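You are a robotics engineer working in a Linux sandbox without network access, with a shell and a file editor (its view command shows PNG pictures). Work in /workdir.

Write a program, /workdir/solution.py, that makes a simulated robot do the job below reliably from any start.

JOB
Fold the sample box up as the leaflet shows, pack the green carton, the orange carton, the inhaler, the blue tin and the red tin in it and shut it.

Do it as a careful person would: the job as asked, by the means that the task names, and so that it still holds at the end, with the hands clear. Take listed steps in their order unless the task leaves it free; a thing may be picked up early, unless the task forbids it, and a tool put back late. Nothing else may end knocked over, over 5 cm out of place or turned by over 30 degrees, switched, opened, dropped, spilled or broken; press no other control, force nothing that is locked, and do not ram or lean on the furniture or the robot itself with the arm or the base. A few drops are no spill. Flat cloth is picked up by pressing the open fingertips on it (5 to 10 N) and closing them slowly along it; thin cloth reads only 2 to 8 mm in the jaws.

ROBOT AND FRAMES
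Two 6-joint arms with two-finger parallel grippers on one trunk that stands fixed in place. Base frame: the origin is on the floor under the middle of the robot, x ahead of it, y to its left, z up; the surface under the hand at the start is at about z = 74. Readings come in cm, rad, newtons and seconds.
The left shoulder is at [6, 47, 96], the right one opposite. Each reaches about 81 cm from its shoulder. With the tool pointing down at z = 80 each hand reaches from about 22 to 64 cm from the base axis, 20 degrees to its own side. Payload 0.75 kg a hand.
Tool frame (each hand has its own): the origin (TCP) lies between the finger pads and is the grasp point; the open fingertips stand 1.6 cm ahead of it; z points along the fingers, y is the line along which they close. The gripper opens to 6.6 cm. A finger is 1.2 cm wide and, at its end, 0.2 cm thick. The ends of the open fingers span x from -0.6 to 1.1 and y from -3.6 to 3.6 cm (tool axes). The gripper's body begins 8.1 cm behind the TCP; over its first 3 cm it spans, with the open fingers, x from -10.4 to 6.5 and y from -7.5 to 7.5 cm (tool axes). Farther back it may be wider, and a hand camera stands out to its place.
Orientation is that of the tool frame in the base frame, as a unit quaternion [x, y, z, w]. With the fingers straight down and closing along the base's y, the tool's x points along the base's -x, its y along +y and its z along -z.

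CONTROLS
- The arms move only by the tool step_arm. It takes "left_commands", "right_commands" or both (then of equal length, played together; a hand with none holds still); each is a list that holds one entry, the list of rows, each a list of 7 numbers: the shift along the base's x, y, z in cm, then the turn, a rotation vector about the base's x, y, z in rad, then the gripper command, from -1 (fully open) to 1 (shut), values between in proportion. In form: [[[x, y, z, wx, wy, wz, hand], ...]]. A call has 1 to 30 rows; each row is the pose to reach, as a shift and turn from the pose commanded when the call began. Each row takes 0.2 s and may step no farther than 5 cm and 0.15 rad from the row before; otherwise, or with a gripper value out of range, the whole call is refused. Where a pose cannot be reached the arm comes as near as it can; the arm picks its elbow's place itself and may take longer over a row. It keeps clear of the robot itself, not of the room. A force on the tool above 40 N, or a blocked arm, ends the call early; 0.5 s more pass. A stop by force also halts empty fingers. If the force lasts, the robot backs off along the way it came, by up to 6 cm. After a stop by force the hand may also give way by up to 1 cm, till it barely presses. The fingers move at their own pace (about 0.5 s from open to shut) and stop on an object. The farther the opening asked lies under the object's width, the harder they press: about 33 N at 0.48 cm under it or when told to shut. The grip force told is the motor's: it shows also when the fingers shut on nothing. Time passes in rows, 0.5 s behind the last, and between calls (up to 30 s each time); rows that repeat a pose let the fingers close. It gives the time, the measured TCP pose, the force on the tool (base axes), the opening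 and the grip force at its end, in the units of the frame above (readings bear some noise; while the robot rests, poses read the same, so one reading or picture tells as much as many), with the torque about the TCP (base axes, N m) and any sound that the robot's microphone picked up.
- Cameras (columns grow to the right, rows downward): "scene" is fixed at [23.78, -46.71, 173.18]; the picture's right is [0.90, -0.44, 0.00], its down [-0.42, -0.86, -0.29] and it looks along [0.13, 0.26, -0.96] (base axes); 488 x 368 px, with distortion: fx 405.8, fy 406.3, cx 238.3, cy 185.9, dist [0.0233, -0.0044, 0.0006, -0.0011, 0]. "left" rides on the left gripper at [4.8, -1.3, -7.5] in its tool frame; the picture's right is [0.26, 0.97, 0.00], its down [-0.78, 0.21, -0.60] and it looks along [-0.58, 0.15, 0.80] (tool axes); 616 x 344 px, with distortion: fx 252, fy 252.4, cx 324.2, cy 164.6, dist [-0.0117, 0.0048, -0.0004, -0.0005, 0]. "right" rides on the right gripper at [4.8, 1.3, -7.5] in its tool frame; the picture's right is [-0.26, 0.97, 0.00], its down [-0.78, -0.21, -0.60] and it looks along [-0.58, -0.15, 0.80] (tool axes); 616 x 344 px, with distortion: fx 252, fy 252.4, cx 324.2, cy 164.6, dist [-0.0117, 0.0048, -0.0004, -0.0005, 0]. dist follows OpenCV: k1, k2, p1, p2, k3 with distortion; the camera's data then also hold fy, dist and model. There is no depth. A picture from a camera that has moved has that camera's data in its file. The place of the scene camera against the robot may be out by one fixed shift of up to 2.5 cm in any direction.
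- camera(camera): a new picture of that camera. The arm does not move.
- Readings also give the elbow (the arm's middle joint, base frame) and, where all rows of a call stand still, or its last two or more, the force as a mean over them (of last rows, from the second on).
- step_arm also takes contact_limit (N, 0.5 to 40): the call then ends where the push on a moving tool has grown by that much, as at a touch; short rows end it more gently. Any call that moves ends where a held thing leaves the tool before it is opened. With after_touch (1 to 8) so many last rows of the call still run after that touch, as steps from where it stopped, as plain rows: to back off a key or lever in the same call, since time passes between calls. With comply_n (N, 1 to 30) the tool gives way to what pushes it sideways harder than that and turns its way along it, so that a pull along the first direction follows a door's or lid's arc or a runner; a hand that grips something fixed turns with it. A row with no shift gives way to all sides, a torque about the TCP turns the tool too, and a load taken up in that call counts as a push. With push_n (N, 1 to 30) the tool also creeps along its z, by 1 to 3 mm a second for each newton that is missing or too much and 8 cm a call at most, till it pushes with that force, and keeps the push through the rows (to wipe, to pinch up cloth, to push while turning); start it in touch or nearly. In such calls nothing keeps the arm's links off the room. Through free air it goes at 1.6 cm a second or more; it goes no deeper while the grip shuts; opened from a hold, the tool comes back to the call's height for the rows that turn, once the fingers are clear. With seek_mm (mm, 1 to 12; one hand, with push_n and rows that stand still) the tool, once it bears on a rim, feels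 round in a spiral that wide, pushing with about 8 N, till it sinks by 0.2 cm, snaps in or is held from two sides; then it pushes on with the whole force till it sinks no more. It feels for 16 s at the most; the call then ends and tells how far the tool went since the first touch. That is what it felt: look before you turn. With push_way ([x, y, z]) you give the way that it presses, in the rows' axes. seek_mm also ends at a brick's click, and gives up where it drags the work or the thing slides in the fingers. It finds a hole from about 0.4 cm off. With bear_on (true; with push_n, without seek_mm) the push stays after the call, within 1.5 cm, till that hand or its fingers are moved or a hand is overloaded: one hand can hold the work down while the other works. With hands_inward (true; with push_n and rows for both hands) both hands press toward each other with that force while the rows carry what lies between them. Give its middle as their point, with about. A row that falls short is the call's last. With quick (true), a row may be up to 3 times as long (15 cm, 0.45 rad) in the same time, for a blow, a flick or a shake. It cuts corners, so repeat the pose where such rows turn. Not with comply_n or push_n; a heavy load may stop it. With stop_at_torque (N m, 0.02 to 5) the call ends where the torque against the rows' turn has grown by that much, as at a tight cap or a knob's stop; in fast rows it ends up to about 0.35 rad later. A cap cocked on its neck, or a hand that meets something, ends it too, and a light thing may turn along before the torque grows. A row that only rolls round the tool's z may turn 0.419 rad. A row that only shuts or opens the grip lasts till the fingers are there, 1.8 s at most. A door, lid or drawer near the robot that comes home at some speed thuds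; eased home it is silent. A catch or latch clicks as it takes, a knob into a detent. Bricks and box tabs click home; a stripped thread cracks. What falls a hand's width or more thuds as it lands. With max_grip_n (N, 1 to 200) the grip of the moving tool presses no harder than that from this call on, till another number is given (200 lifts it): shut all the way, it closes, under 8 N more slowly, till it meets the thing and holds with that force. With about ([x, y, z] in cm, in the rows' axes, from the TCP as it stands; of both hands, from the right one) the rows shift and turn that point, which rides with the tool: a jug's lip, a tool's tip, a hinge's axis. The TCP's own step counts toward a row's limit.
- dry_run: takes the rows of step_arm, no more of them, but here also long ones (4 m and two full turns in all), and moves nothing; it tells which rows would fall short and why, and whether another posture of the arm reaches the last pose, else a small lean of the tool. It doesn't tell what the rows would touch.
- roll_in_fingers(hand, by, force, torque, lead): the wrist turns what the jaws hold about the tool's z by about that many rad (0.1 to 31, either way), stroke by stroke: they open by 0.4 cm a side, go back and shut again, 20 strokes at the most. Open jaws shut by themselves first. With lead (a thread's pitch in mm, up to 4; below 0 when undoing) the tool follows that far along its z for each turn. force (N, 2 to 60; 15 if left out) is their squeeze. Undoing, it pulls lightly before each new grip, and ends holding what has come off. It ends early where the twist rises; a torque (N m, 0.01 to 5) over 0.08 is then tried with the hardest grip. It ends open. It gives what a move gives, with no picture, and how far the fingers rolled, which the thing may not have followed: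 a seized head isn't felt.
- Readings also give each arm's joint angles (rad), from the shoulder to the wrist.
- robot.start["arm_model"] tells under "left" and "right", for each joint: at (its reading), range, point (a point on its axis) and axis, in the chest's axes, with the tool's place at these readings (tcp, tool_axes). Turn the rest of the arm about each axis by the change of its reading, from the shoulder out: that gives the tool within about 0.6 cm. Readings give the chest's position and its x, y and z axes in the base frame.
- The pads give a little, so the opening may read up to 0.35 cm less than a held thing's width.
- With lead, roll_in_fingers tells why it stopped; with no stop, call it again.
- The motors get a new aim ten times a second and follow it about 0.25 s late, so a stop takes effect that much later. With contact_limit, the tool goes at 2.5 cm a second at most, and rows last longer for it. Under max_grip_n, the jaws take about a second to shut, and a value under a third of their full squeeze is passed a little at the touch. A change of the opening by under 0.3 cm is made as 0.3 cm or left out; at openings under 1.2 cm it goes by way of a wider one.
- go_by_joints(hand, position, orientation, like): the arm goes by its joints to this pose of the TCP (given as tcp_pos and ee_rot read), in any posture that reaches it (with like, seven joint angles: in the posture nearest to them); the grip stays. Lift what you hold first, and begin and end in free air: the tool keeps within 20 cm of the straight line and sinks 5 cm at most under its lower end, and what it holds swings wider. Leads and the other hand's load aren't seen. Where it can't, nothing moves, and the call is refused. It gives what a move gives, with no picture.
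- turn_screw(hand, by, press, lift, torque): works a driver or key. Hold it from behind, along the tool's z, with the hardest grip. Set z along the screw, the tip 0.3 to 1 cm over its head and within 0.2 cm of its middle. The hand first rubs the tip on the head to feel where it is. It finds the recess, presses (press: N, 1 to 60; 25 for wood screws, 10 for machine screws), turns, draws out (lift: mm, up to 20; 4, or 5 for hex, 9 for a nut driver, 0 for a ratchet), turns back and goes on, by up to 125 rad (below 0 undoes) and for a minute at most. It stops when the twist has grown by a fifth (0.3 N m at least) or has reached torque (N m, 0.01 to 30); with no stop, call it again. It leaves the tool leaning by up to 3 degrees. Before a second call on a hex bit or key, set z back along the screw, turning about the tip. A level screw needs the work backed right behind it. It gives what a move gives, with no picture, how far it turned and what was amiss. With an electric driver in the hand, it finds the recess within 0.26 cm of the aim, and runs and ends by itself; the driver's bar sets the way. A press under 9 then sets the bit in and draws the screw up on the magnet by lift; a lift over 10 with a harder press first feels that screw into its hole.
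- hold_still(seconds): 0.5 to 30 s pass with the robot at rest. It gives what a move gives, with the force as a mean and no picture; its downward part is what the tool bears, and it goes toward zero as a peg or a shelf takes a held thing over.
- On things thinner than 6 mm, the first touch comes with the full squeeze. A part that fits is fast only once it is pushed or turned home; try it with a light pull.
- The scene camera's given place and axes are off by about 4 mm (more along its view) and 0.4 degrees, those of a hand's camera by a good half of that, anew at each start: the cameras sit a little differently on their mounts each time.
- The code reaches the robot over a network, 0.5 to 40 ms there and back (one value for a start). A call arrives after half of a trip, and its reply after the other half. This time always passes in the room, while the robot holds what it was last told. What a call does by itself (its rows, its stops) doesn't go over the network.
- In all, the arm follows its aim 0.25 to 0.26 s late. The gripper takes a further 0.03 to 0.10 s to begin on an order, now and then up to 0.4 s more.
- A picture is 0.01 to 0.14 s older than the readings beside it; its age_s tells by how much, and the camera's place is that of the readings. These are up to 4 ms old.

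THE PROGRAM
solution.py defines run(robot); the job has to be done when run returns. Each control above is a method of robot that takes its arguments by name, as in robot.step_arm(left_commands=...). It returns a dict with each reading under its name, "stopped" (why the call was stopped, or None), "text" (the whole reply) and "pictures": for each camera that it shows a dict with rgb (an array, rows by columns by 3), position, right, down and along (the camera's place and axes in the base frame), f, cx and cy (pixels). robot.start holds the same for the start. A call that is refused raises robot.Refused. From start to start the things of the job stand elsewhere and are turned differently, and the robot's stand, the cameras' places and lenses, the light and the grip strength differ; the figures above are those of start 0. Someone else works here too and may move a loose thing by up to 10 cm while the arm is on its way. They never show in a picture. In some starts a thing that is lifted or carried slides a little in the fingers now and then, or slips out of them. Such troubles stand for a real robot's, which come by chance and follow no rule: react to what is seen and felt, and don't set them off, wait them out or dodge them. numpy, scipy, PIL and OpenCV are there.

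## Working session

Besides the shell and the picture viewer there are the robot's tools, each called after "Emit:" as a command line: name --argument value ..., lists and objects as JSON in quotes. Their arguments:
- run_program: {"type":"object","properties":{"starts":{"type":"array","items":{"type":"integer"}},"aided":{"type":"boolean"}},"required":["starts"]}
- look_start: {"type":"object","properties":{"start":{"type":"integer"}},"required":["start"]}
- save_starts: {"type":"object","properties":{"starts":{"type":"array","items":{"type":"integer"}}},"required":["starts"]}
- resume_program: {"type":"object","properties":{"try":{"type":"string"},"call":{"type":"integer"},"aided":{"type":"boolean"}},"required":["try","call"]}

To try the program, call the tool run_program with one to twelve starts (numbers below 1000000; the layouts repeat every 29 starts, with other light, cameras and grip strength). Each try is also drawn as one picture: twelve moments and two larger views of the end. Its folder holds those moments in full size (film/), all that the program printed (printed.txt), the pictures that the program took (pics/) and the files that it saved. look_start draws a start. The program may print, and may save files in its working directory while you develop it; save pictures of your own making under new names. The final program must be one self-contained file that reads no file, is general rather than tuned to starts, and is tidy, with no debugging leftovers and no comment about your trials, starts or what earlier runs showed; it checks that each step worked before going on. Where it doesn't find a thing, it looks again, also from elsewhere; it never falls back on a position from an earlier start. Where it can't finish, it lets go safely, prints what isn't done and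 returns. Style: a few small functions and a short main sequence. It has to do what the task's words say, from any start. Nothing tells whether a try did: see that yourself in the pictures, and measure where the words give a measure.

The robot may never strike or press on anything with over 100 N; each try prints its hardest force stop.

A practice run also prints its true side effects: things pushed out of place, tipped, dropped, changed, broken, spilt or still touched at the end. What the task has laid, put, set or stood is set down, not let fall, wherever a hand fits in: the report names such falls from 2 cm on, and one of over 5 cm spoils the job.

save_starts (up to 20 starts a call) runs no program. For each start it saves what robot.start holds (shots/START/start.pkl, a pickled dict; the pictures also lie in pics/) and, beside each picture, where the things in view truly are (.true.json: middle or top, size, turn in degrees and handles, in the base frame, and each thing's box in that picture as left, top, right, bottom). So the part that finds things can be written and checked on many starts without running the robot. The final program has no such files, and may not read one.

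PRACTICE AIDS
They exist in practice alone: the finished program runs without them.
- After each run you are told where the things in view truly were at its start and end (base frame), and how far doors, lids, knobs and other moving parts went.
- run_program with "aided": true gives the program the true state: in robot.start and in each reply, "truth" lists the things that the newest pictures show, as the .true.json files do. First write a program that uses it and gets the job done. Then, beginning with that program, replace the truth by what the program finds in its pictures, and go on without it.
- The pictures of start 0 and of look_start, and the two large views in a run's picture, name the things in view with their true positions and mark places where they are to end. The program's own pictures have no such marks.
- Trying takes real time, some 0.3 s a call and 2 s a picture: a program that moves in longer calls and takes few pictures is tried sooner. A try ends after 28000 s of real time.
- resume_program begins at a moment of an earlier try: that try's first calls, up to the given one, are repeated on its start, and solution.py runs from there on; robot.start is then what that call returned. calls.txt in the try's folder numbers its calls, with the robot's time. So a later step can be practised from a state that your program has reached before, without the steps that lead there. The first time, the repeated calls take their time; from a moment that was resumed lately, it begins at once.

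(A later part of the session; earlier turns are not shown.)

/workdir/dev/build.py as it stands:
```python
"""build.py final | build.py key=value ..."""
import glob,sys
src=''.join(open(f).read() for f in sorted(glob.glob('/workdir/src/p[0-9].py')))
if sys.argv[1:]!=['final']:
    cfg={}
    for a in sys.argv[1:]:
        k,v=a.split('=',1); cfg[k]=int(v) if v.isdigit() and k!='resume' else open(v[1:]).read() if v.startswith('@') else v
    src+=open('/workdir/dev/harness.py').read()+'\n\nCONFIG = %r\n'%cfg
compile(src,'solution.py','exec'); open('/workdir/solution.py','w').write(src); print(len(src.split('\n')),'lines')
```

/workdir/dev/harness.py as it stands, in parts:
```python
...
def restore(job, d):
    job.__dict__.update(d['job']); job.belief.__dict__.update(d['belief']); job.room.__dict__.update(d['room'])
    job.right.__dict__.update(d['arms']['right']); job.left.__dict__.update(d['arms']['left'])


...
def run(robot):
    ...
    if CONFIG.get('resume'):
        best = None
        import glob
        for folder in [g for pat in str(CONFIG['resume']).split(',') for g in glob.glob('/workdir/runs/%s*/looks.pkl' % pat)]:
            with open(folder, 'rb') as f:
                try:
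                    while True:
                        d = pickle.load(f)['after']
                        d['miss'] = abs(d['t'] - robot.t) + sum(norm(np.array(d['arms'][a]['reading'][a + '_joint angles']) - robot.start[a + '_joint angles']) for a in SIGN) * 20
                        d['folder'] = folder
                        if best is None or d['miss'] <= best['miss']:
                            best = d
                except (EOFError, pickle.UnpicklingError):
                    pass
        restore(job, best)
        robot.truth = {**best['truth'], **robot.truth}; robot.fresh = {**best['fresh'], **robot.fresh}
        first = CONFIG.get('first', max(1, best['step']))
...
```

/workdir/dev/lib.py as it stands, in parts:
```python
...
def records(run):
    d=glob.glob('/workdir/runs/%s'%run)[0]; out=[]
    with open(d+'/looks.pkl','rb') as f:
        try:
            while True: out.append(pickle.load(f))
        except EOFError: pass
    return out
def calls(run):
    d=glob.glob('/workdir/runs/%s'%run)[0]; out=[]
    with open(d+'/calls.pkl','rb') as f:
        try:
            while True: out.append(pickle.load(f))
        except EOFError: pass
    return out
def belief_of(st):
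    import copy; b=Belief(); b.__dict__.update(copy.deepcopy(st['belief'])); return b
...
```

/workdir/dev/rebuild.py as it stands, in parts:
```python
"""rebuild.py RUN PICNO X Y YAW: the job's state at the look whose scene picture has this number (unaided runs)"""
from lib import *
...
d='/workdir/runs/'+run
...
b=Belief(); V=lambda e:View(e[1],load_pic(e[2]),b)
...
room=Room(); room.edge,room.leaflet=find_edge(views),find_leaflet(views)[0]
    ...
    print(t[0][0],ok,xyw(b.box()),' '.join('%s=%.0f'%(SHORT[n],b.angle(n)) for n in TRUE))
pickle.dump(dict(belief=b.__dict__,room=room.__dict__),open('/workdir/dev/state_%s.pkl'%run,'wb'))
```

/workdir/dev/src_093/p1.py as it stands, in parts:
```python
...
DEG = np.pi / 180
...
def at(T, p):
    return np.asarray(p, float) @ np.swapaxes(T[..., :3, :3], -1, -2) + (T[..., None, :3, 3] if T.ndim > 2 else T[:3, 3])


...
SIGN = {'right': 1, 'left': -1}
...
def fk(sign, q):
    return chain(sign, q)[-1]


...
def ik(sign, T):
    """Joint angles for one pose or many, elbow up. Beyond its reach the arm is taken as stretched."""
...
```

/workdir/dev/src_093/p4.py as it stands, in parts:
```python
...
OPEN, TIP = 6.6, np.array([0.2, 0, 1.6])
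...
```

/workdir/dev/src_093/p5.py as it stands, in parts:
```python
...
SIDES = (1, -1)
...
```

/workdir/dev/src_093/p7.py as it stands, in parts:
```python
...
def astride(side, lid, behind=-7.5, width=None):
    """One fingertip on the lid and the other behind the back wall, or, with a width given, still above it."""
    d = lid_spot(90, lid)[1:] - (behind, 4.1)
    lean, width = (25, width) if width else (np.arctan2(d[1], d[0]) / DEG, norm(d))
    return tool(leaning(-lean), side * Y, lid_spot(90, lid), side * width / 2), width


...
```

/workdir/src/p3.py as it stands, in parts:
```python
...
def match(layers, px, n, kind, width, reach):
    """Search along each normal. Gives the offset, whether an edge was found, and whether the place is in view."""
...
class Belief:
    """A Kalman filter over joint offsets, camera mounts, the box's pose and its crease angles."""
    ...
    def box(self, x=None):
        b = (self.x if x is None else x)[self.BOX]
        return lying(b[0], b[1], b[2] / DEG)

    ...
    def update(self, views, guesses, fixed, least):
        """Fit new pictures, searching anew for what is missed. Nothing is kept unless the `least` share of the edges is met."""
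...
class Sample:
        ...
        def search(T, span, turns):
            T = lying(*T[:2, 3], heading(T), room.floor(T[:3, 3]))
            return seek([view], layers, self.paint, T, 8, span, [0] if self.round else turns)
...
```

```bash
cd /workdir/dev && python - <<'E'
s=open('rebuild.py').read()
s=s.replace("pickle.dump(dict(belief=b.__dict__,room=room.__dict__),open('/workdir/dev/state_%s.pkl'%run,'wb'))",
"pickle.dump(dict(after=dict(job=dict(locked=True),arms=None,belief=b.__dict__,room=room.__dict__,t=float(sys.argv[6]),step=6,truth={},fresh={})),open(d+'/looks.pkl','wb'))")
open('rebuild.py','w').write(s)
s=open('harness.py').read()
s=s.replace("    job.right.__dict__.update(d['arms']['right']); job.left.__dict__.update(d['arms']['left'])","    if d['arms']:\n        job.right.__dict__.update(d['arms']['right']); job.left.__dict__.update(d['arms']['left'])")
s=s.replace("robot.start[a + '_joint angles']) for a in SIGN) * 20","robot.start[a + '_joint angles']) for a in SIGN if d['arms']) * 20")
open('harness.py','w').write(s)
E
python rebuild.py 093_start211 839 30 -11 9 1216.8 | tail -1; cd .. && python dev/build.py resume=093_start211,092_start76,091_start109,092_start84 first=6
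```

```text
839 True ( 30.9 -10.5    9) front=89 top=82 inner=97 back=43 lid=22 flap=75 FS=90 FFE=90 FBE=89 FW=93 NS=89 NFE=90 NBE=86 NW=96
1958 lines
```

Emit:
resume_program --try "093_start211" --call 803 --aided true

```text
start 211: the program ran to its end; ended at 1392 s after 138 calls; force stops 4, the hardest at 52 N; side effects: none; picture: runs/094_start211/film.png
truly, at the start (base frame, cm): sample box middle [32.9, -15.7, 74.1], turned 162.0 degrees; green carton middle [49.6, 5.9, 75.8], turned -151.0 degrees; sample box inside top [32.9, -15.9, 74.3], turned 162.0 degrees; orange carton middle [46.4, 11.7, 75.8], turned -151.0 degrees; inhaler middle [42.7, 17.4, 75.8], turned -151.0 degrees; blue tin middle [42.9, 25.3, 75.8], turned -151.0 degrees; red tin middle [36.5, 21.7, 75.8], turned -151.0 degrees; sample box front wall middle [36.0, -6.6, 74.1], turned to -0.0 degrees (shut 90.0, open 0.0); sample box wall top middle [36.9, -4.0, 74.1], turned to 0.0 degrees (shut 90.0, open 0.0); sample board middle [44.3, 15.3, 74.4], turned -151.0 degrees; sample box inner wall middle [37.8, -1.4, 74.1], turned to 0.0 degrees (shut 90.0, open 0.0); sample box right front ear middle [25.0, -2.8, 74.1], turned to -0.0 degrees (shut 90.0, open 0.0); sample box right side middle [21.9, -12.0, 74.1], turned to 0.0 degrees (shut 90.0, open 0.0); sample box left front ear middle [47.0, -10.2, 74.1], turned to -0.0 degrees (shut 90.0, open 0.0); sample box left side middle [44.0, -19.4, 74.1], turned to 0.0 degrees (shut 90.0, open 0.0); sample box back wall middle [29.9, -24.9, 74.1], turned to -0.0 degrees (shut 90.0, open 0.0)
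truly, at the end (base frame, cm): sample box middle [29.7, -9.1, 74.1], turned -173.0 degrees; sample box right lid wing middle [21.2, -10.6, 77.5], turned to 92.6 degrees (shut 90.0, open 0.0); sample box lid middle [29.8, -9.9, 79.3], turned to 90.6 degrees (shut 90.0, open 0.0); sample box right side middle [20.6, -10.3, 76.6], turned to 89.5 degrees (shut 90.0, open 0.0); sample box wall top middle [28.8, -2.3, 79.0], turned to 91.2 degrees (shut 90.0, open 0.0); sample box lid flap middle [28.9, -3.2, 77.5], turned to 88.7 degrees (shut 90.0, open 0.0); sample box inner wall middle [28.9, -2.7, 76.6], turned to 87.9 degrees (shut 90.0, open 0.0); sample box back wall middle [30.6, -16.4, 76.6], turned to 87.3 degrees (shut 90.0, open 0.0); sample box front wall middle [28.8, -2.0, 76.6], turned to 89.4 degrees (shut 90.0, open 0.0); sample box left side middle [38.8, -8.0, 76.6], turned to 89.5 degrees (shut 90.0, open 0.0); sample board middle [44.3, 15.3, 74.4], turned -151.0 degrees
truly, parts that move: sample box front wall turns from 90 (shut) to 0 (open) degrees: -0 at the start, -6.3 to 94.2 on the way, 89.4 at the end; sample box wall top turns from 90 (shut) to 0 (open) degrees: 0 at the start, -0.1 to 142.1 on the way, 91.2 at the end; sample box inner wall turns from 90 (shut) to 0 (open) degrees: 0 at the start, -3 to 109 on the way, 87.9 at the end; sample box right front ear turns from 90 (shut) to 0 (open) degrees: -0 at the start, -5.1 to 124.4 on the way, 89.6 at the end; sample box right side turns from 90 (shut) to 0 (open) degrees: 0 at the start, 0 to 136.5 on the way, 89.5 at the end; sample box left front ear turns from 90 (shut) to 0 (open) degrees: -0 at the start, -15.7 to 116.8 on the way, 89.6 at the end; sample box left side turns from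 90 (shut) to 0 (open) degrees: 0 at the start, 0 to 141.9 on the way, 89.5 at the end; sample box back wall turns from 90 (shut) to 0 (open) degrees: -0 at the start, -1.3 to 90.5 on the way, 87.3 at the end
```

```bash
cd /workdir && cut -c1-220 runs/094_start211/log.txt; cd dev; python cl.py 094_start211 1216 1275 | cut -c1-190
```

```text
resumed 093_start211 0.0 1216.8 1216.8 6
== shut the lid 1217
> lower_lid 
> tuck_flap 
look 1279.1 (30.1 -10.3 8.5) off (0.2 0.2 0.5) front=89 top=83 inner=96 back=51(-25)* lid=50(+30)* flap=82(-48)* FS=89 FFE=90 FBE=86(+3) FW=90(+3) NS=89 NFE=90 NBE=89(-3) NW=94 | 0.00 again
> lower_lid 
> tuck_flap 
   ! 1323.2 row 2 (right hand): the force at 52 N  < move follow lower
  FAILED in tuck_flap a move was stopped
look 1341.3 (30.1 -9.2 7.9) off (0.2 0.1 1.0) front=89 top=91(-9)* inner=88(+9)* back=51 lid=50(+4) flap=82(-5) FS=89 FFE=90 FBE=86(+4) FW=90(+4) NS=89 NFE=90 NBE=88 NW=94 | 0.00 again
> lower_lid 
> tuck_flap 
look 1391.8 (29.9 -9.0 7.9) off (0.2 0.1 1.0) front=89 top=91(-9)* inner=88(+9)* back=87 lid=91 flap=89 FS=90 FFE=90 FBE=89 FW=90(+4) NS=90 NFE=90 NBE=89(-3) NW=93(+3) | 0.00
DONE 1392
cpu 13 mem 137
1219.8 l travel n11  (-3.1 9.6 4.9) (3.5 9.5 5.0) w6.60 g0 F(1 -0 2) [30.6 -10.7 8.6 t0] front=90 top=82 inner=97 flap=81 FS=89 FFE=90 NS=89 NFE=90 NBE=90 
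1220.6 l settle n1  (-3.1 9.5 4.6) (3.5 9.6 4.6) w6.60 g0 F(-3 6 4) [30.6 -10.7 8.6 t0] FBE=85 
1221.3 l settle n1  (-3.3 9.4 4.5) (3.3 9.5 4.5) w6.60 g0 F(-3 6 4) [30.6 -10.7 8.6 t0]  
1222.1 l settle n1  (-3.4 9.4 4.3) (3.2 9.5 4.3) w6.60 g0 F(-2 6 5) [30.6 -10.7 8.6 t0]  
1222.8 l settle n1  (-3.2 9.5 4.1) (3.4 9.5 4.1) w6.60 g0 F(-3 7 2) [30.6 -10.7 8.6 t0]  
1223.8 l act n2  (-3.2 8.0 4.0) (3.4 8.0 4.0) w6.60 g0 F(-2 8 4) [30.6 -11.0 8.6 t0]  
1230.3 r travel n30  (-0.0 -18.2 6.7) (0.2 -18.2 6.7) w0.24 g0 F(-5 -1 2) [30.6 -11.1 8.6 t0] back=42 lid=23 NW=94 
1231.5 r lower_li n3  (0.0 -13.2 6.8) (0.3 -13.2 6.8) w0.24 g0 F(6 0 -6) [30.6 -11.1 8.6 t0]  
1232.2 r follow n1  (0.0 -12.3 7.2) (0.3 -12.3 7.2) w0.24 g0 F(7 -1 -6) [30.6 -11.1 8.6 t0] back=48 
1233.6 r follow n4  (-0.1 -9.2 8.6) (0.1 -9.2 8.6) w0.24 g0 F(-1 -1 -5) [30.6 -11.1 8.6 t0] back=68 lid=28 
1234.3 r follow n1  (-0.1 -9.2 8.7) (0.2 -9.2 8.7) w0.24 g0 F(-1 -2 -5) [30.6 -11.1 8.6 t0]  
1235.8 r follow n4  (-0.0 -4.9 8.7) (0.2 -4.9 8.7) w0.24 g0 F(-0 -2 -6) [30.6 -11.1 8.6 t0] back=90 lid=36 
1236.7 r follow n2  (0.0 -3.6 7.6) (0.3 -3.6 7.6) w0.24 g0 F(-5 -5 5) [30.7 -11.1 8.6 t0] lid=56 
1237.5 r follow n1  (0.0 -3.6 7.6) (0.3 -3.6 7.6) w0.24 g0 F(-3 -4 3) [30.7 -11.1 8.6 t0]  
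1241.8 r lower_li n18  (0.5 -8.7 5.4) (0.5 -2.9 8.2) w6.43 g0 F(2 1 3) [30.1 -11.2 8.6 t0] front=89 top=83 inner=96 lid=55 FBE=90 
1243.6 r follow n3  (0.4 -7.5 4.2) (0.4 -2.9 7.3) w5.56 g0 F(1 2 5) [30.1 -11.2 8.0 t0] lid=63 
1244.3 r follow n1  (0.4 -7.5 4.1) (0.4 -2.9 7.3) w5.57 g1 F(-1 0 4) [30.1 -11.2 8.0 t0]  
1245.3 r follow n2  (0.5 -7.2 4.0) (0.5 -3.3 7.2) w5.10 g1 F(-1 -1 5) [30.2 -11.2 8.6 t0] front=90 lid=62 
1247.2 l tuck_fla n7  (-2.8 8.0 10.3) (3.8 8.1 10.3) w6.60 g0 F(-3 7 1) [30.2 -11.2 8.6 t0] front=89 
1248.2 l follow n2  (-2.7 6.7 9.0) (3.9 6.7 9.0) w6.60 g0 F(-3 9 2) [30.2 -11.2 8.6 t0] flap=82 
1248.9 l follow n1  (-2.6 6.6 9.0) (4.0 6.6 9.0) w6.60 g0 F(-3 9 3) [30.2 -11.2 8.6 t0] flap=86 
1249.9 l follow n2  (-2.9 5.9 7.8) (3.7 5.9 7.8) w6.60 g0 F(-3 8 3) [30.2 -11.2 8.6 t0] lid=63 flap=108 
1250.8 r follow n2  (0.4 -7.3 4.1) (0.5 -3.2 7.1) w5.06 g0 F(-2 -2 -4) [30.3 -11.2 8.6 t0] lid=64 flap=110 
1251.6 r follow n1  (0.4 -7.3 4.1) (0.4 -3.2 7.0) w5.06 g0 F(-2 -3 -3) [30.3 -11.2 8.6 t0]  
1252.4 l follow n1  (-3.0 6.2 6.9) (3.6 6.2 6.9) w6.60 g0 F(2 0 4) [30.3 -11.2 8.6 t0] flap=107 
1253.5 r follow n2  (0.5 -7.2 4.1) (0.5 -2.9 6.7) w5.05 g0 F(-1 -4 -3) [30.3 -11.1 8.6 t0] lid=69 flap=109 
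1254.2 r follow n1  (0.5 -7.2 4.1) (0.5 -2.8 6.7) w5.05 g0 F(1 -3 -2) [30.3 -11.1 8.6 t0]  
1255.0 l follow n1  (-3.1 6.3 6.0) (3.5 6.4 6.0) w6.60 g0 F(0 -0 3) [30.3 -11.0 8.0 t0] flap=105 
1255.7 l follow n1  (-3.1 6.4 5.8) (3.5 6.5 5.8) w6.60 g0 F(-1 2 2) [30.3 -11.0 8.0 t0]  
1256.7 r follow n2  (0.5 -7.2 4.2) (0.5 -2.9 6.4) w4.80 g1 F(-1 -3 -2) [30.3 -11.0 8.6 t0] lid=73 
1257.4 r follow n1  (0.5 -7.2 4.2) (0.5 -2.9 6.4) w4.79 g1 F(5 1 -3) [30.3 -11.0 8.6 t0]  
1258.6 l tuck_fla n3  (-3.0 7.1 7.8) (3.6 7.2 7.8) w6.60 g0 F(2 -8 -6) [30.3 -10.9 8.6 t0] flap=98 
1260.1 r follow n3  (0.4 -7.2 4.0) (0.5 -2.7 5.7) w4.78 g1 F(-3 -2 4) [30.1 -10.9 8.6 t0] lid=83 flap=95 
1260.9 r follow n1  (0.4 -7.2 4.0) (0.4 -2.7 5.7) w4.78 g0 F(-4 -2 4) [30.1 -10.9 8.6 t0]  
1262.4 r follow n3  (0.5 -7.4 4.1) (0.5 -2.7 5.1) w4.78 g1 F(-4 -4 3) [30.1 -10.9 8.6 t0] lid=90 flap=90 
1263.9 r tuck_fla n2  (0.6 -9.0 4.9) (0.5 -2.6 6.2) w6.58 g0 F(6 4 -5) [30.0 -10.5 8.0 t0] back=86 lid=81 flap=93 FBE=89 NBE=89 
1265.2 r tuck_fla n4  (0.6 -13.1 12.7) (0.5 -6.7 14.0) w6.58 g0 F(-1 1 -5) [30.0 -10.5 8.0 t0] back=84 lid=67 flap=86 
1268.0 l travel n11  (2.0 36.3 22.6) (8.6 36.4 22.3) w6.60 g0 F(5 -5 -1) [30.0 -10.5 8.0 t0] back=57 lid=52 flap=82 FBE=87 
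1269.8 r travel n6  (-8.6 -3.7 20.3) (-8.7 2.9 20.3) w6.58 g0 F(-4 -7 -3) [29.9 -10.5 8.0 t0] lid=50 
1274.0 l travel n6  (2.0 36.2 22.6) (8.5 36.3 22.3) w6.60 g0 F(5 -3 2) [29.9 -10.5 8.0 t0] back=51 FW=90 
```

```bash
cd /workdir/dev && cat > s20.py <<'E'
"""s20.py RUN.. : the flap's rest angle and how the lid holds"""
from lib import *
for d in sorted(sum([glob.glob('/workdir/runs/%s*/calls.pkl'%a) for a in sys.argv[1:]],[])):
    run=d.split('/')[-2]; C=calls(run)
    A=lambda c:dict(x.split('=') for x in re.match(r'\((\S+) (\S+) (\S+)\) tilt (\S+) (.*)',c[4])[5].split())
    for i,c in enumerate(C):
        if c[5]=='tuck_flap' and 'right_commands' in c[2] and C[i-1][5]=='follow':
            j=max(k for k in range(i) if C[k][5]=='lower_lid'); j0=max(k for k in range(j) if C[k][5]=='travel')
            a=A(C[j0]); f=lambda c:'%s/%s/%s'%tuple(A(c).get(k) for k in ('back','lid','flap'))
            print(run,'rest',f(C[j0]),'W',a.get('FW'),a.get('NW'),'top',a.get('top'),'flap',A(C[j])['flap'],'| deepest',f(C[i-1]),'Fz %.0f'%C[i-1][3]['right_wrist_force'][2],'| then',*[f(c) for c in C[i:i+4]], [c[3].get('heard') for c in C[i-6:i+2] if c[3].get('heard')])
E
python s20.py 089 090 091 092 094; grep -n "flap" ../runs/092_start*/log.txt | grep -v tuck | awk '{print $1,$2}' | head -0
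```

```text
089_start42 rest 41/21/60 W 91 92 top 82 flap 60 | deepest 88/94/86 Fz 6 | then 88/94/85 88/94/85 88/94/85 88/94/85 []
089_start49 rest 39/29/65 W 90 90 top 83 flap 65 | deepest 89/93/87 Fz 6 | then 88/94/86 88/94/86 88/94/86 88/94/86 []
089_start51 rest 50/45/53 W 91 92 top 85 flap 53 | deepest 87/92/87 Fz 6 | then 88/94/86 88/94/86 88/94/86 88/94/86 []
089_start52 rest 41/24/64 W 90 95 top 84 flap 64 | deepest 89/93/87 Fz 4 | then 87/93/87 87/93/87 87/93/87 87/93/87 []
089_start55 rest 36/31/64 W 90 93 top 82 flap 64 | deepest 90/90/90 Fz 5 | then 90/91/89 90/91/89 90/91/89 90/91/89 []
089_start56 rest 37/30/45 W 89 91 top 84 flap 45 | deepest 88/94/85 Fz 6 | then 88/94/85 88/94/85 88/94/85 88/94/85 []
089_start57 rest 50/46/52 W 90 97 top 81 flap 52 | deepest 90/85/43 Fz 6 | then 87/85/43 87/85/43 52/51/43 51/51/43 []
089_start57 rest 51/50/43 W 90 95 top 81 flap 43 | deepest 90/85/42 Fz 8 | then 90/85/42 90/85/42 54/51/43 54/51/43 []
090_start59 rest 50/45/57 W 90 94 top 94 flap 57 | deepest 90/85/43 Fz 8 | then 86/83/45 86/83/45 52/50/47 51/50/48 []
090_start60 rest 39/53/-7 W 90 94 top 94 flap -7 | deepest 90/83/-57 Fz 18 | then 88/91/-59 64/58/-12 63/58/-12 51/54/-11 []
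090_start60 rest 51/54/-11 W 90 90 top 94 flap -11 | deepest 90/84/-58 Fz 14 | then 87/90/-54 86/82/-11 60/57/-10 51/54/-8 []
090_start62 rest 38/30/65 W 90 94 top 83 flap 65 | deepest 89/92/88 Fz 5 | then 87/92/87 87/92/87 87/92/87 87/92/87 []
090_start64 rest 42/24/58 W 90 95 top 81 flap 58 | deepest 89/94/86 Fz 8 | then 88/95/85 88/95/85 88/95/85 88/95/85 []
090_start65 rest 41/23/68 W 90 94 top 79 flap 68 | deepest 90/92/88 Fz 6 | then 88/94/86 88/94/86 88/94/86 88/94/86 []
090_start66 rest 42/24/69 W 90 99 top 84 flap 68 | deepest 90/92/88 Fz 6 | then 88/94/86 88/94/86 88/94/86 88/94/86 []
090_start67 rest 50/45/65 W 90 94 top 86 flap 65 | deepest 91/82/59 Fz 28 | then 87/85/53 86/75/66 58/51/66 68/39/66 []
090_start68 rest 41/29/68 W 90 94 top 82 flap 68 | deepest 90/92/89 Fz 5 | then 87/92/87 87/92/87 87/92/87 87/92/87 []
090_start72 rest 42/23/68 W 90 93 top 82 flap 68 | deepest 90/90/90 Fz 5 | then 87/92/88 87/92/88 87/92/88 87/92/88 []
090_start82 rest 38/30/69 W 90 95 top 84 flap 69 | deepest 90/90/90 Fz 4 | then 90/90/90 90/90/90 90/90/90 90/90/90 []
090_start83 rest 36/31/60 W 90 92 top 83 flap 60 | deepest 87/93/87 Fz 6 | then 87/93/86 87/93/86 87/93/86 87/93/86 []
091_start108 rest 42/26/69 W 90 94 top 82 flap 69 | deepest 90/92/89 Fz 7 | then 87/92/87 87/92/87 87/92/87 87/92/87 []
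091_start109 rest 49/37/66 W 90 93 top 86 flap 66 | deepest 89/91/89 Fz 6 | then 87/92/88 87/92/88 87/92/88 87/92/88 []
091_start137 rest 42/24/66 W 90 92 top 83 flap 66 | deepest 90/93/87 Fz 5 | then 88/94/85 88/94/85 88/94/85 88/94/85 []
091_start78 rest 39/30/69 W 90 93 top 82 flap 69 | deepest 89/92/88 Fz 6 | then 88/93/86 88/93/86 88/93/86 88/93/86 []
091_start81 rest 40/29/69 W 90 96 top 82 flap 69 | deepest 88/95/85 Fz 6 | then 88/94/85 88/94/85 88/94/85 88/94/85 []
091_start88 rest 42/23/69 W 89 95 top 81 flap 69 | deepest 90/92/88 Fz 9 | then 87/92/87 87/92/87 87/92/87 87/92/87 []
091_start94 rest 40/28/72 W 90 94 top 83 flap 72 | deepest 90/90/90 Fz 5 | then 87/91/88 87/91/88 87/91/88 87/91/88 []
091_start96 rest 43/25/66 W 90 94 top 81 flap 65 | deepest 90/91/89 Fz 5 | then 90/91/89 90/91/89 90/91/89 90/91/89 []
091_start99 rest 41/21/67 W 90 94 top 82 flap 67 | deepest 90/90/90 Fz 4 | then 90/92/89 90/92/89 90/92/89 90/92/89 []
092_start118 rest 40/18/66 W 91 93 top 83 flap 66 | deepest 90/90/90 Fz 0 | then 87/91/88 87/91/88 87/91/88 87/91/88 []
092_start58 rest 38/30/69 W 90 94 top 83 flap 69 | deepest 90/93/88 Fz 5 | then 87/93/87 87/93/87 87/93/87 87/93/87 []
092_start61 rest 42/27/68 W 90 91 top 82 flap 68 | deepest 90/92/88 Fz 5 | then 88/94/86 88/94/86 88/94/86 88/94/86 []
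092_start63 rest 39/29/70 W 90 92 top 82 flap 70 | deepest 90/92/88 Fz 4 | then 87/92/87 87/92/87 87/92/87 87/92/87 []
092_start69 rest 39/27/71 W 89 96 top 85 flap 71 | deepest 88/92/88 Fz 6 | then 87/92/88 87/92/88 87/92/88 87/92/88 []
092_start71 rest 38/28/68 W 90 94 top 86 flap 68 | deepest 90/91/89 Fz 5 | then 87/92/88 87/92/88 87/92/88 87/92/88 []
092_start73 rest 40/26/71 W 91 91 top 78 flap 71 | deepest 90/92/88 Fz 6 | then 87/92/87 87/92/87 87/92/87 87/92/87 []
092_start74 rest 42/24/68 W 90 95 top 82 flap 68 | deepest 88/93/87 Fz 6 | then 88/93/87 88/93/87 88/93/87 88/93/87 []
092_start75 rest 40/28/68 W 90 93 top 83 flap 68 | deepest 88/93/86 Fz 6 | then 88/93/86 88/93/86 88/93/86 88/93/86 []
092_start76 rest 49/37/35 W 90 95 top 86 flap 36 | deepest 89/92/88 Fz 5 | then 88/93/86 88/93/86 88/93/86 88/93/86 []
092_start77 rest 39/29/75 W 90 97 top 82 flap 75 | deepest 90/92/89 Fz 5 | then 87/92/88 87/92/88 87/92/88 87/92/88 []
092_start84 rest 41/26/70 W 90 94 top 82 flap 70 | deepest 90/91/90 Fz 6 | then 87/92/88 87/92/88 87/92/88 87/92/88 []
094_start211 rest 42/23/81 W None 94 top 82 flap 81 | deepest 90/90/90 Fz 3 | then 86/81/93 84/67/86 57/52/82 57/50/82 []
094_start211 rest 50/50/82 W 90 94 top 91 flap 82 | deepest 88/94/86 Fz 4 | then 87/91/89 87/91/89 87/91/89 87/91/89 []
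```

```bash
cd /workdir/dev && python cl.py 092_start76 1355 1381 | cut -c1-170; echo; python cl.py 091_start109 1076 1100 | cut -c1-170; echo; python cl.py 092_start84 1311 1332 | cut -c1-170
```

```text
1355.0 r follow n2  (0.2 -3.9 7.7) (-0.0 -3.9 7.7) w0.24 g0 F(-4 -6 4) [29.8 -11.5 -5.8 t0] front=90 top=82 inner=97 back=90 lid=57 flap=67 FS=89 FFE=90 FBE=90 FW=90 NS=8
1359.3 r lower_li n18  (-0.2 -9.2 5.5) (-0.2 -3.4 8.2) w6.38 g0 F(6 4 -0) [30.1 -11.6 -5.8 t0] top=83 inner=96 lid=56 
1361.1 r follow n3  (-0.3 -8.0 4.3) (-0.2 -3.3 7.4) w5.62 g1 F(1 1 3) [30.1 -11.6 -5.8 t0] lid=63 
1361.8 r follow n1  (-0.3 -7.9 4.3) (-0.2 -3.3 7.5) w5.64 g1 F(1 2 5) [30.1 -11.6 -5.8 t0]  
1363.0 r follow n2  (-0.3 -7.7 4.0) (-0.3 -3.7 7.2) w5.10 g1 F(2 -3 6) [30.1 -11.6 -5.8 t0]  
1363.7 r follow n1  (-0.3 -7.7 4.0) (-0.2 -3.7 7.1) w5.10 g1 F(-1 -6 7) [30.1 -11.6 -5.8 t0]  
1365.7 l tuck_fla n7  (2.8 7.6 10.4) (-3.8 7.6 10.4) w6.60 g0 F(-4 6 2) [30.1 -11.5 -6.3 t0] front=89 lid=64 
1366.8 l follow n3  (3.2 6.3 9.0) (-3.4 6.2 8.9) w6.60 g0 F(-6 8 5) [30.1 -11.5 -6.3 t0] flap=78 
1367.6 l follow n1  (3.1 6.3 9.0) (-3.5 6.2 8.9) w6.60 g0 F(-4 7 3) [30.1 -11.5 -6.3 t0] front=90 flap=80 
1368.5 l follow n2  (3.4 5.8 7.8) (-3.2 5.6 7.8) w6.60 g0 F(-4 10 4) [30.1 -11.5 -6.3 t0] flap=106 
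1369.3 l follow n1  (3.2 5.5 7.7) (-3.4 5.4 7.7) w6.60 g0 F(-5 10 4) [30.1 -11.5 -6.3 t0] flap=111 
1370.3 r follow n2  (-0.3 -7.8 4.3) (-0.2 -3.8 7.2) w4.98 g0 F(0 -4 -4) [30.2 -11.1 -5.7 t0] lid=63 flap=117 
1371.3 r follow n1  (-0.2 -7.8 4.5) (-0.2 -3.7 7.4) w5.00 g0 F(3 -3 -0) [30.3 -11.0 -5.7 t0] lid=61 flap=118 
1372.0 l follow n1  (2.9 5.1 6.9) (-3.7 5.0 6.9) w6.60 g0 F(1 1 2) [30.3 -11.0 -5.7 t0] lid=60 flap=116 
1373.2 r follow n2  (-0.3 -8.1 4.6) (-0.2 -3.8 7.3) w5.08 g1 F(-2 -5 5) [30.3 -10.8 -5.7 t0] lid=62 flap=114 
1373.9 r follow n1  (-0.3 -8.0 4.6) (-0.3 -3.7 7.3) w5.04 g0 F(-1 -5 8) [30.3 -10.7 -5.1 t0] flap=116 
1374.7 l follow n1  (2.8 5.0 6.0) (-3.8 5.0 6.0) w6.60 g0 F(2 1 2) [30.3 -10.7 -5.1 t0] lid=63 flap=113 
1375.4 l follow n1  (2.8 5.0 6.0) (-3.8 5.0 6.0) w6.60 g0 F(0 1 2) [30.3 -10.7 -5.1 t0] lid=64 
1377.0 r follow n2  (-0.3 -8.0 4.5) (-0.2 -3.6 6.9) w4.98 g3 F(-5 -12 25) [30.3 -10.6 -5.1 t0] front=89 top=84 inner=95 back=91 lid=67 flap=109 FBE=92 NBE=92 
1377.7 r follow n1  (-0.3 -7.8 4.5) (-0.2 -3.5 7.0) w4.94 g1 F(-3 -11 28) [30.3 -10.6 -5.1 t0] front=90 top=85 inner=94 NBE=93 
1378.6 l tuck_fla n2  (2.8 6.7 5.8) (-3.8 6.9 6.0) w6.58 g0 F(7 -7 -15) [30.2 -10.2 -4.0 t0] front=89 back=90 flap=91 FBE=90 NBE=90 
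1379.8 r follow n3  (-0.4 -7.8 4.9) (-0.2 -3.5 6.9) w4.78 g0 F(2 1 2) [30.2 -10.2 -4.0 t0] lid=68 flap=84 STOP
1380.8 l let_go n2 max_=200 (2.7 7.3 4.7) (-3.9 7.4 5.0) w6.56 g0 F(-2 1 6) [30.3 -10.1 -4.6 t0] front=90 lid=67 flap=68 

1076.0 r follow n4  (-0.0 -5.1 8.5) (0.2 -5.1 8.5) w0.27 g0 F(-4 -5 3) [29.8 -11.1 -5.1 t0] front=90 top=82 inner=97 back=85 lid=46 flap=73 FS=89 FFE=90 FBE=89 FW=90 NS=8
1076.8 r follow n1  (-0.1 -5.0 8.5) (0.2 -5.0 8.5) w0.27 g0 F(-4 -6 2) [29.8 -11.1 -5.1 t0]  
1077.7 r follow n2  (-0.1 -3.7 7.9) (0.2 -3.7 7.9) w0.27 g0 F(-3 -6 3) [29.8 -11.1 -5.1 t0] back=90 lid=54 FBE=90 NBE=90 
1078.4 r follow n1  (-0.2 -3.7 7.7) (0.1 -3.7 7.7) w0.27 g0 F(-2 -5 4) [29.8 -11.1 -5.1 t0] lid=55 
1082.7 r lower_li n18  (0.0 -9.6 5.1) (0.0 -3.8 7.9) w6.44 g0 F(5 6 -2) [29.7 -11.1 -5.1 t0] top=83 inner=96 back=89 lid=54 
1084.5 r follow n3  (0.1 -8.1 4.1) (0.1 -3.6 7.2) w5.54 g0 F(1 1 6) [29.6 -11.1 -5.1 t0] back=90 lid=61 
1085.4 r follow n2  (0.1 -7.6 4.1) (0.1 -3.6 7.2) w5.07 g0 F(1 -1 5) [29.6 -11.1 -5.1 t0] lid=60 
1087.3 l tuck_fla n7  (-3.2 7.6 10.2) (3.4 7.6 10.2) w6.59 g0 F(-4 7 2) [29.6 -11.1 -5.1 t0]  
1088.3 l follow n2  (-3.1 6.2 8.9) (3.5 6.2 8.9) w6.59 g0 F(-5 6 4) [29.6 -11.1 -5.1 t0] lid=61 flap=84 
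1089.2 l follow n2  (-2.7 5.5 7.8) (3.8 5.5 7.9) w6.59 g0 F(-3 9 4) [29.6 -11.1 -5.1 t0] lid=62 flap=104 
1089.9 l follow n1  (-2.8 5.3 7.8) (3.8 5.3 7.8) w6.59 g0 F(-1 5 4) [29.6 -11.1 -5.1 t0] back=89 flap=108 
1090.8 r follow n2  (0.0 -7.6 4.2) (0.0 -3.5 7.2) w5.03 g0 F(-0 -3 -4) [29.7 -11.1 -5.1 t0] back=90 flap=111 
1091.6 l follow n1  (-3.4 5.7 7.0) (3.2 5.7 7.0) w6.59 g0 F(1 0 4) [29.7 -11.1 -5.1 t0] flap=105 
1092.3 l follow n1  (-3.5 5.7 6.8) (3.1 5.7 6.8) w6.59 g0 F(-1 2 3) [29.7 -11.1 -5.1 t0] front=89 lid=61 flap=100 
1093.2 r follow n2  (0.1 -7.8 4.5) (0.1 -3.5 7.2) w5.07 g0 F(-1 -4 2) [29.9 -10.8 -5.1 t0] flap=102 
1093.9 r follow n1  (0.2 -7.7 4.6) (0.1 -3.4 7.3) w5.03 g0 F(-0 -2 3) [29.9 -10.7 -4.6 t0] flap=103 
1094.7 l follow n1  (-3.4 5.6 6.1) (3.2 5.5 6.1) w6.59 g0 F(1 1 4) [29.9 -10.7 -4.6 t0] lid=62 flap=101 
1096.1 r follow n2  (0.1 -7.5 4.7) (0.1 -3.3 7.0) w4.80 g2 F(-8 -13 25) [30.0 -10.6 -4.6 t0] top=85 inner=95 back=91 lid=64 flap=99 FBE=92 NBE=92 
1096.8 r follow n1  (0.1 -7.4 4.8) (0.2 -3.2 7.1) w4.80 g1 F(-5 -11 28) [30.0 -10.6 -4.6 t0] top=86 inner=94 
1097.8 l tuck_fla n2  (-3.2 7.6 6.4) (3.4 7.6 6.3) w6.59 g0 F(7 -4 -13) [30.0 -10.6 -4.6 t0] inner=93 back=90 lid=66 flap=72 FBE=90 NBE=90 
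1098.9 r follow n3  (0.1 -7.6 4.9) (0.1 -3.2 6.8) w4.76 g0 F(2 2 0) [30.1 -10.4 -4.6 t0] lid=68 flap=65 STOP
1099.9 l let_go n2 max_=200 (-3.1 8.2 5.5) (3.5 8.1 5.4) w6.59 g0 F(-0 0 4) [30.1 -10.4 -4.6 t0] flap=66 

1312.1 r follow n3  (-0.5 -8.1 4.4) (-0.5 -3.5 7.6) w5.63 g0 F(-1 -1 5) [30.5 -11.1 -6.3 t0] front=90 top=83 inner=96 back=90 lid=58 flap=70 FS=89 FFE=90 FBE=90 FW=90 NS=
1312.8 r follow n1  (-0.5 -8.3 4.1) (-0.4 -3.6 7.2) w5.67 g1 F(-4 -2 5) [30.5 -11.1 -6.3 t0] lid=62 
1314.0 r follow n2  (-0.4 -7.4 4.1) (-0.3 -3.5 7.2) w5.06 g0 F(-0 -0 5) [30.8 -11.1 -5.8 t0]  
1315.9 l tuck_fla n7  (-3.8 7.7 10.4) (2.8 7.6 10.4) w6.59 g0 F(-6 7 2) [30.8 -11.1 -5.8 t0]  
1316.6 l settle n1  (-3.7 7.6 10.4) (2.9 7.5 10.4) w6.59 g0 F(-5 5 3) [30.8 -11.1 -5.8 t0]  
1317.6 l follow n2  (-3.4 6.5 8.9) (3.2 6.4 8.8) w6.59 g0 F(-5 7 4) [30.8 -11.2 -5.8 t0] lid=63 flap=81 
1318.3 l follow n1  (-3.4 6.3 8.9) (3.2 6.4 8.9) w6.59 g0 F(-6 7 3) [30.8 -11.2 -6.3 t0] flap=82 
1319.2 l follow n2  (-3.4 5.6 8.0) (3.2 5.6 7.9) w6.59 g0 F(-5 9 3) [30.8 -11.2 -6.3 t0] lid=64 flap=104 
1319.9 l follow n1  (-3.5 5.4 7.9) (3.1 5.4 8.0) w6.59 g0 F(-3 6 4) [30.8 -11.2 -6.3 t0] flap=109 
1320.9 r follow n2  (-0.3 -7.5 4.2) (-0.3 -3.4 7.2) w5.06 g0 F(0 -3 -2) [31.1 -11.2 -5.8 t0] back=89 lid=65 flap=111 
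1321.7 r follow n1  (-0.3 -7.4 4.3) (-0.3 -3.3 7.3) w5.06 g0 F(5 1 -4) [31.2 -11.1 -5.8 t0] back=90 lid=62 flap=113 
1322.5 l follow n1  (-4.3 5.6 6.9) (2.3 5.6 6.9) w6.59 g0 F(1 -0 2) [31.2 -11.1 -5.8 t0] flap=109 
1323.2 l follow n1  (-4.2 5.8 6.7) (2.4 5.7 6.7) w6.59 g0 F(-4 5 3) [31.2 -11.1 -5.8 t0] flap=104 
1324.5 r follow n2  (-0.4 -7.6 4.6) (-0.3 -3.3 7.3) w5.08 g1 F(0 -3 3) [31.2 -11.1 -5.8 t0]  
1325.3 r follow n1  (-0.3 -7.6 4.6) (-0.3 -3.3 7.3) w5.04 g0 F(3 -2 4) [31.2 -10.9 -5.8 t0] flap=105 
1326.0 l follow n1  (-4.2 5.6 6.1) (2.4 5.5 6.1) w6.59 g0 F(-1 2 4) [31.2 -10.9 -5.8 t0] lid=63 flap=104 
1326.7 l follow n1  (-3.9 5.7 6.0) (2.7 5.7 6.0) w6.59 g0 F(-4 5 2) [31.2 -10.9 -5.8 t0] flap=100 
1328.2 r follow n2  (-0.7 -7.6 3.8) (-0.6 -3.4 6.0) w4.83 g2 F(0 -2 6) [31.2 -10.9 -6.3 t0] front=89 back=86 lid=83 flap=105 FBE=89 NBE=89 
1328.9 r follow n1  (-0.7 -7.7 3.7) (-0.6 -3.4 5.9) w4.85 g2 F(-1 -2 3) [31.2 -10.9 -6.3 t0] lid=84 
1329.8 l tuck_fla n2  (-3.7 6.9 7.7) (2.9 6.9 7.7) w6.59 g0 F(6 -8 -6) [31.1 -10.9 -6.3 t0] back=87 flap=92 
1331.3 r follow n3  (-0.8 -7.8 3.9) (-0.7 -3.3 5.6) w4.79 g0 F(-2 -4 4) [30.9 -10.8 -6.3 t0] back=88 lid=87 flap=91 
1332.0 r follow n1  (-0.7 -7.8 3.9) (-0.7 -3.3 5.6) w4.79 g0 F(-2 -5 3) [30.8 -10.8 -6.3 t0]  
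```

```bash
cd /workdir/dev && cat > s21.py <<'E'
"""s21.py RUN.. : creasing the flap"""
from lib import *
for d in sorted(sum([glob.glob('/workdir/runs/%s*/log.txt'%a) for a in sys.argv[1:]],[])):
    run=d.split('/')[-2]; L=open(d).read()
    if '== crease the lid' not in L: continue
    part=L.split('== crease the lid')[1].split('== raise')[0].split('\n'); out=[]; C=calls(run); t0=float(part[0])
    for k,l in enumerate(part):
        if 'len 4.0' in l:
            look=next(x for x in part[k:] if x.startswith('look')); t1=float(look.split()[1])
            mx=max(int((re.search(r'flap=(-?\d+)',c[4]) or [0,0])[1]) for c in C if t0<c[0]<t1); t0=t1
            out.append('%s max%d %s'%(l.split()[1][:4],mx,(re.search(r'flap=\S+',look) or ['-'])[0][5:]))
    print(run,' | '.join(out))
E
python s21.py 090 091 092
```

```text
090_start59 stro max23 23 | stro max82 43 | stro max105 57
090_start60 stro max21 21 | stro max38 38 | stro max111 60
090_start62 stro max24 24 | stro max88 43 | stro max105 53 | stro max118 66
090_start64 stro max30 30 | stro max83 46 | stro max102 53 | stro max105 59
090_start65 stro max22 22 | stro max87 46 | stro max126 69
090_start66 stro max2  | stro max26 26 | stro max97 50 | stro max127 69
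090_start67 stro max24 24 | stro max93 52 | stro max136 75
090_start68 stro max20 20 | stro max80 42 | stro max122 68
090_start72 stro max19 19 | stro max68 33 | stro max102 50 | stro max124 68
090_start82 stro max23 23 | stro max83 43 | stro max126 70
090_start83 stro max26 23 | stro max85 45 | stro max110 60
091_start108 stro max19 19(-7) | stro max77 42 | stro max132 69
091_start109 stro max24 24 | stro max90 45 | stro max133 73
091_start137 stro max26 26 | stro max100 54 | bend max122 66
091_start78 stro max18 18 | stro max69 36 | stro max132 70
091_start81 stro max20 20 | stro max77 41 | stro max127 62 | bend max124 70
091_start85 stro max25 25 | stro max82 44 | stro max134 70
091_start86 stro max2 0(+18)* | stro max0 0(+24)* | stro max0 0(+26)* | stro max0 0(+25)* | stro max0 0(+26)* | stro max0 0(+28)* | stro max0 0(+32)* | stro max0 0(+32)* | stro max0 0(+26)* | stro max0 0(+23)* | stro max0 0(+25)* | stro max0 0(+27)* | stro max0 0(+30)* | stro max0 0(+32)*
091_start88 stro max20 20 | stro max80 43 | stro max132 70
091_start89 stro max19 19 | stro max88 47 | stro max116 60 | bend max132 74
091_start94 stro max23 23 | stro max87 42 | stro max134 72
091_start96 stro max28 28 | stro max123 66
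091_start99 stro max19 19 | stro max32 32 | stro max131 68
092_start118 stro max30 30 | stro max82 45 | stro max128 67
092_start58 stro max2  | stro max18 18 | stro max66 33 | stro max134 70
092_start61 stro max21 21 | stro max80 42 | stro max130 68
092_start63 stro max29 29 | stro max130 70
092_start69 stro max17 17 | stro max74 36 | stro max88 46 | stro max135 71
092_start71 stro max24 24 | stro max83 44 | stro max131 69
092_start73 stro max25 25 | stro max90 45 | stro max136 72
092_start74 stro max21 21 | stro max74 38 | stro max131 68
092_start75 stro max26 26 | stro max96 50 | stro max131 69
092_start76 stro max20 20 | stro max38 38 | stro max130 68
092_start77 stro max23 23 | stro max84 41 | stro max137 75
092_start84 stro max7 7 | stro max29 29 | stro max83 42 | stro max134 70
```

```bash
cd /workdir/dev && cat > s22.py <<'E'
from lib import *
run,t0,t1=sys.argv[1],float(sys.argv[2]),float(sys.argv[3])
recs=records(run); st=max([r for r in recs if r['after']['t']<t0],key=lambda r:r['after']['t'])['after']; b=belief_of(st)
last=None; off=b.x[Belief.JOINTS['right']]
for t,name,kw,r,br,who in calls(run):
    if t0<=t<=t1 and 'right_commands' in kw:
        q=np.delete(r['right_joint angles'],2); T=inv(b.box())@fk(1,q+off)
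        c=np.array(kw['right_commands'][0][-1])
        print('%.1f'%t,who[:6],'cmd',c[:3],c[3:6]/DEG,'tip',at(T,TIP),'dq',(q-last)/DEG if last is not None else q/DEG,'F',r['right_wrist_force'],re.search(r'lid=\S+',br)[0]); last=q
for side in SIDES:
  print(side)
  for lid in (62,65,71,76,84,93):
    T,w=astride(side,lid); print(lid,at(T,TIP),'%.2f'%w,(ik(1,b.box()@T)-off)/DEG)
E
python s22.py 092_start76 1359 1378; python s22.py 092_start63 1 1e9 2>/dev/null | tail -1; python s22.py 094_start211 1241 1263
```

```text
1359.3 lower_ cmd [-0.35 -3.14 -0.96] [  3.81  46.04 -77.41] tip [ 0.09 -6.38  6.81] dq [ 39.71  11.8  130.69  49.79  24.69   7.91] F [6.1, 3.4, -0.3] lid=56
1361.1 follow cmd [ 0.22  0.32 -1.48] [ 7.93 -1.24 -0.51] tip [ 0.06 -5.7   5.87] dq [ -2.98   2.69   4.18  35.29  -0.57 -37.01] F [0.8, 1.3, 3.0] lid=63
1361.8 follow cmd [-0.05 -0.12 -0.15] [-0.  0.  0.] tip [ 0.04 -5.69  5.88] dq [ 0.    0.    0.11  0.69  0.   -0.57] F [0.8, 1.9, 5.0] lid=63
1363.0 follow cmd [ 0.26  0.03 -0.17] [ 4.29 -1.39 -0.39] tip [ 0.03 -5.81  5.58] dq [ -2.12   1.43   2.01  12.95   3.38 -15.01] F [1.3, -2.8, 5.8] lid=63
1363.7 follow cmd [-0.    0.2   0.06] [-0.  0. -0.] tip [ 0.06 -5.79  5.57] dq [ 0.11  0.    0.    0.29 -0.23 -0.11] F [-1.8, -5.6, 7.4] lid=63
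1370.3 follow cmd [0.48 0.82 1.06] [-1.71 -1.01  0.26] tip [ 0.12 -5.39  5.75] dq [ 1.66 -0.63 -1.78 -7.91 -2.35  9.28] F [0.0, -4.2, -4.3] lid=63
1371.3 follow cmd [-0.07 -0.06 -0.13] [0. 0. 0.] tip [ 0.23 -5.21  5.94] dq [ 0.11 -0.17  0.    1.2  -0.11 -1.26] F [2.6, -3.3, -0.1] lid=61
1373.2 follow cmd [-0.4   0.2  -0.39] [-4.72  1.44  0.27] tip [ 0.21 -5.2   5.96] dq [  2.01  -0.74  -2.01 -14.5   -2.64  16.67] F [-2.1, -4.8, 4.6] lid=62
1373.9 follow cmd [-0.15 -0.06 -0.37] [-0.  0. -0.] tip [ 0.21 -5.    5.92] dq [ 0.17  0.23  0.    1.78 -0.17 -2.41] F [-1.0, -4.7, 8.4] lid=62
1377.0 follow cmd [-0.61 -0.1  -1.35] [-4.85  2.18  0.26] tip [ 0.23 -4.84  5.71] dq [  1.95   0.17  -2.01 -13.58  -1.49  16.1 ] F [-6.0, -11.9, 25.2] lid=67
1377.7 follow cmd [-0.19 -0.19 -0.3 ] [-0.  0. -0.] tip [ 0.24 -4.74  5.74] dq [ 0.06  0.    0.17  1.78 -0.29 -2.29] F [-3.8, -10.5, 28.1] lid=67
1
62 [ 0.   -5.53  5.66] 5.02 [ 35.1   15.93 136.7   98.8   27.22 -44.65]
65 [ 0.   -5.48  5.57] 4.99 [ 36.28  15.58 135.48  92.09  25.13 -36.99]
71 [ 0.   -5.39  5.37] 4.93 [ 38.6   15.31 132.8   75.37  22.43 -18.56]
76 [ 0.   -5.32  5.19] 4.87 [ 40.46  15.5  130.35  59.49  22.06  -1.46]
84 [ 0.   -5.25  4.91] 4.77 [ 43.3   16.55 126.06  36.69  25.    22.99]
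93 [ 0.   -5.23  4.58] 4.65 [ 46.25  18.73 120.71  19.67  31.83  41.43]
-1
62 [ 0.   -5.53  5.66] 5.02 [ 35.67  15.62 137.31  99.95  26.97 134.63]
65 [ 0.   -5.48  5.57] 4.99 [ 36.85  15.27 136.08  93.19  24.83 142.35]
71 [ 0.   -5.39  5.37] 4.93 [ 39.17  14.99 133.39  76.22  22.05 161.04]
76 [ 0.   -5.32  5.19] 4.87 [  41.03   15.19  130.93   60.01   21.65 -181.5 ]
84 [ 0.   -5.25  4.91] 4.77 [  43.86   16.24  126.61   36.77   24.62 -156.61]
93 [ 0.   -5.23  4.58] 4.65 [  46.79   18.43  121.24   19.61   31.52 -138.02]
1241.8 lower_ cmd [ 0.3  -2.78 -0.9 ] [  4.43 -42.45  79.  ] tip [-0.09 -6.24  6.78] dq [ 37.01  17.42 121.52  40.91  37.01  -3.78] F [1.7, 1.3, 3.1] lid=55
1243.6 follow cmd [-0.38  0.76 -1.12] [9.24 2.32 0.12] tip [-0.19 -5.64  5.76] dq [ -3.44   2.98   2.75  20.17   0.69 -21.2 ] F [0.3, 1.6, 5.0] lid=63
1244.3 follow cmd [ 0.16 -0.15 -0.07] [-0. -0. -0.] tip [-0.24 -5.64  5.72] dq [-0.06  0.11  0.    0.11  0.17 -0.11] F [-1.0, 0.2, 4.1] lid=63
1245.3 follow cmd [ 0.21  0.19 -0.01] [ 4.79  0.53 -0.15] tip [ 0.01 -5.67  5.63] dq [-2.23  1.38  0.8   7.62  2.35 -9.68] F [-0.3, -1.4, 5.4] lid=62
1250.8 follow cmd [0.68 0.54 1.03] [-1.96 -2.44  0.08] tip [ 0.08 -5.67  5.6 ] dq [ 1.2  -0.57 -0.8  -4.53 -1.55  5.67] F [-1.4, -2.1, -4.1] lid=64
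1251.6 follow cmd [-0.07  0.12 -0.03] [-0.  0.  0.] tip [ 0.04 -5.7   5.54] dq [ 0.11  0.    0.   -0.4  -0.17  0.52] F [-1.3, -3.3, -3.2] lid=64
1253.5 follow cmd [-0.11  0.3  -0.16] [-5.25 -0.67 -0.08] tip [ 0.19 -5.38  5.42] dq [ 2.81 -0.52 -1.89 -9.28 -2.52 10.89] F [-0.6, -3.8, -3.0] lid=69
1254.2 follow cmd [-0.12 -0.02 -0.04] [ 0. -0. -0.] tip [ 0.12 -5.36  5.4 ] dq [ 0.11  0.    0.   -0.23  0.    0.11] F [1.5, -2.9, -1.5] lid=69
1256.7 follow cmd [-0.03  0.1  -0.15] [-4.45 -0.6  -0.1 ] tip [ 0.17 -5.29  5.3 ] dq [ 2.06 -0.29 -1.38 -8.37 -1.2  10.2 ] F [-0.1, -2.6, -2.2] lid=73
1257.4 follow cmd [-0.1  -0.04 -0.07] [-0.  0. -0.] tip [ 0.18 -5.26  5.29] dq [ 0.11  0.    0.   -0.11 -0.17 -0.11] F [5.0, 2.0, -3.3] lid=73
1260.1 follow cmd [-0.57 -0.23 -1.34] [-8.3   0.46  0.07] tip [-0.09 -5.1   4.85] dq [  3.5    0.57  -2.69 -14.27   0.52  15.99] F [-2.7, -2.6, 3.5] lid=83
1260.9 follow cmd [ 0.09 -0.09  0.05] [-0. -0.  0.] tip [-0.11 -5.11  4.85] dq [0.   0.   0.   0.   0.06 0.  ] F [-3.9, -3.1, 3.6] lid=83
1262.4 follow cmd [ 0.15 -0.03 -0.24] [-8.35 -1.43 -0.09] tip [-0.02 -5.2   4.65] dq [  3.5    1.32  -4.24 -15.64   4.13  16.73] F [-3.8, -4.4, 3.4] lid=90
1
62 [ 0.   -5.53  5.66] 5.02 [ 31.59  21.83 124.96  68.62  40.01 -34.1 ]
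65 [ 0.   -5.48  5.57] 4.99 [ 32.85  21.4  124.2   64.34  38.52 -29.03]
71 [ 0.   -5.39  5.37] 4.93 [ 35.39  20.87 122.45  54.61  36.35 -17.84]
76 [ 0.   -5.32  5.19] 4.87 [ 37.52  20.77 120.78  45.61  35.51  -7.73]
84 [ 0.   -5.25  4.91] 4.77 [ 40.89  21.25 117.72  30.84  36.22   8.54]
93 [ 0.   -5.23  4.58] 4.65 [ 44.57  22.68 113.72  16.04  39.82  24.68]
-1
62 [ 0.   -5.53  5.66] 5.02 [ 31.86  21.42 125.79  69.28  39.72 145.35]
65 [ 0.   -5.48  5.57] 4.99 [ 33.13  20.98 125.02  64.98  38.2  150.46]
71 [ 0.   -5.39  5.37] 4.93 [ 35.7   20.45 123.27  55.17  35.97 161.79]
76 [ 0.   -5.32  5.19] 4.87 [ 37.84  20.34 121.59  46.05  35.11 172.04]
84 [ 0.   -5.25  4.91] 4.77 [  41.24   20.81  118.51   31.09   35.8  -171.44]
93 [ 0.   -5.23  4.58] 4.65 [  44.93   22.26  114.5    16.12   39.42 -155.08]
```

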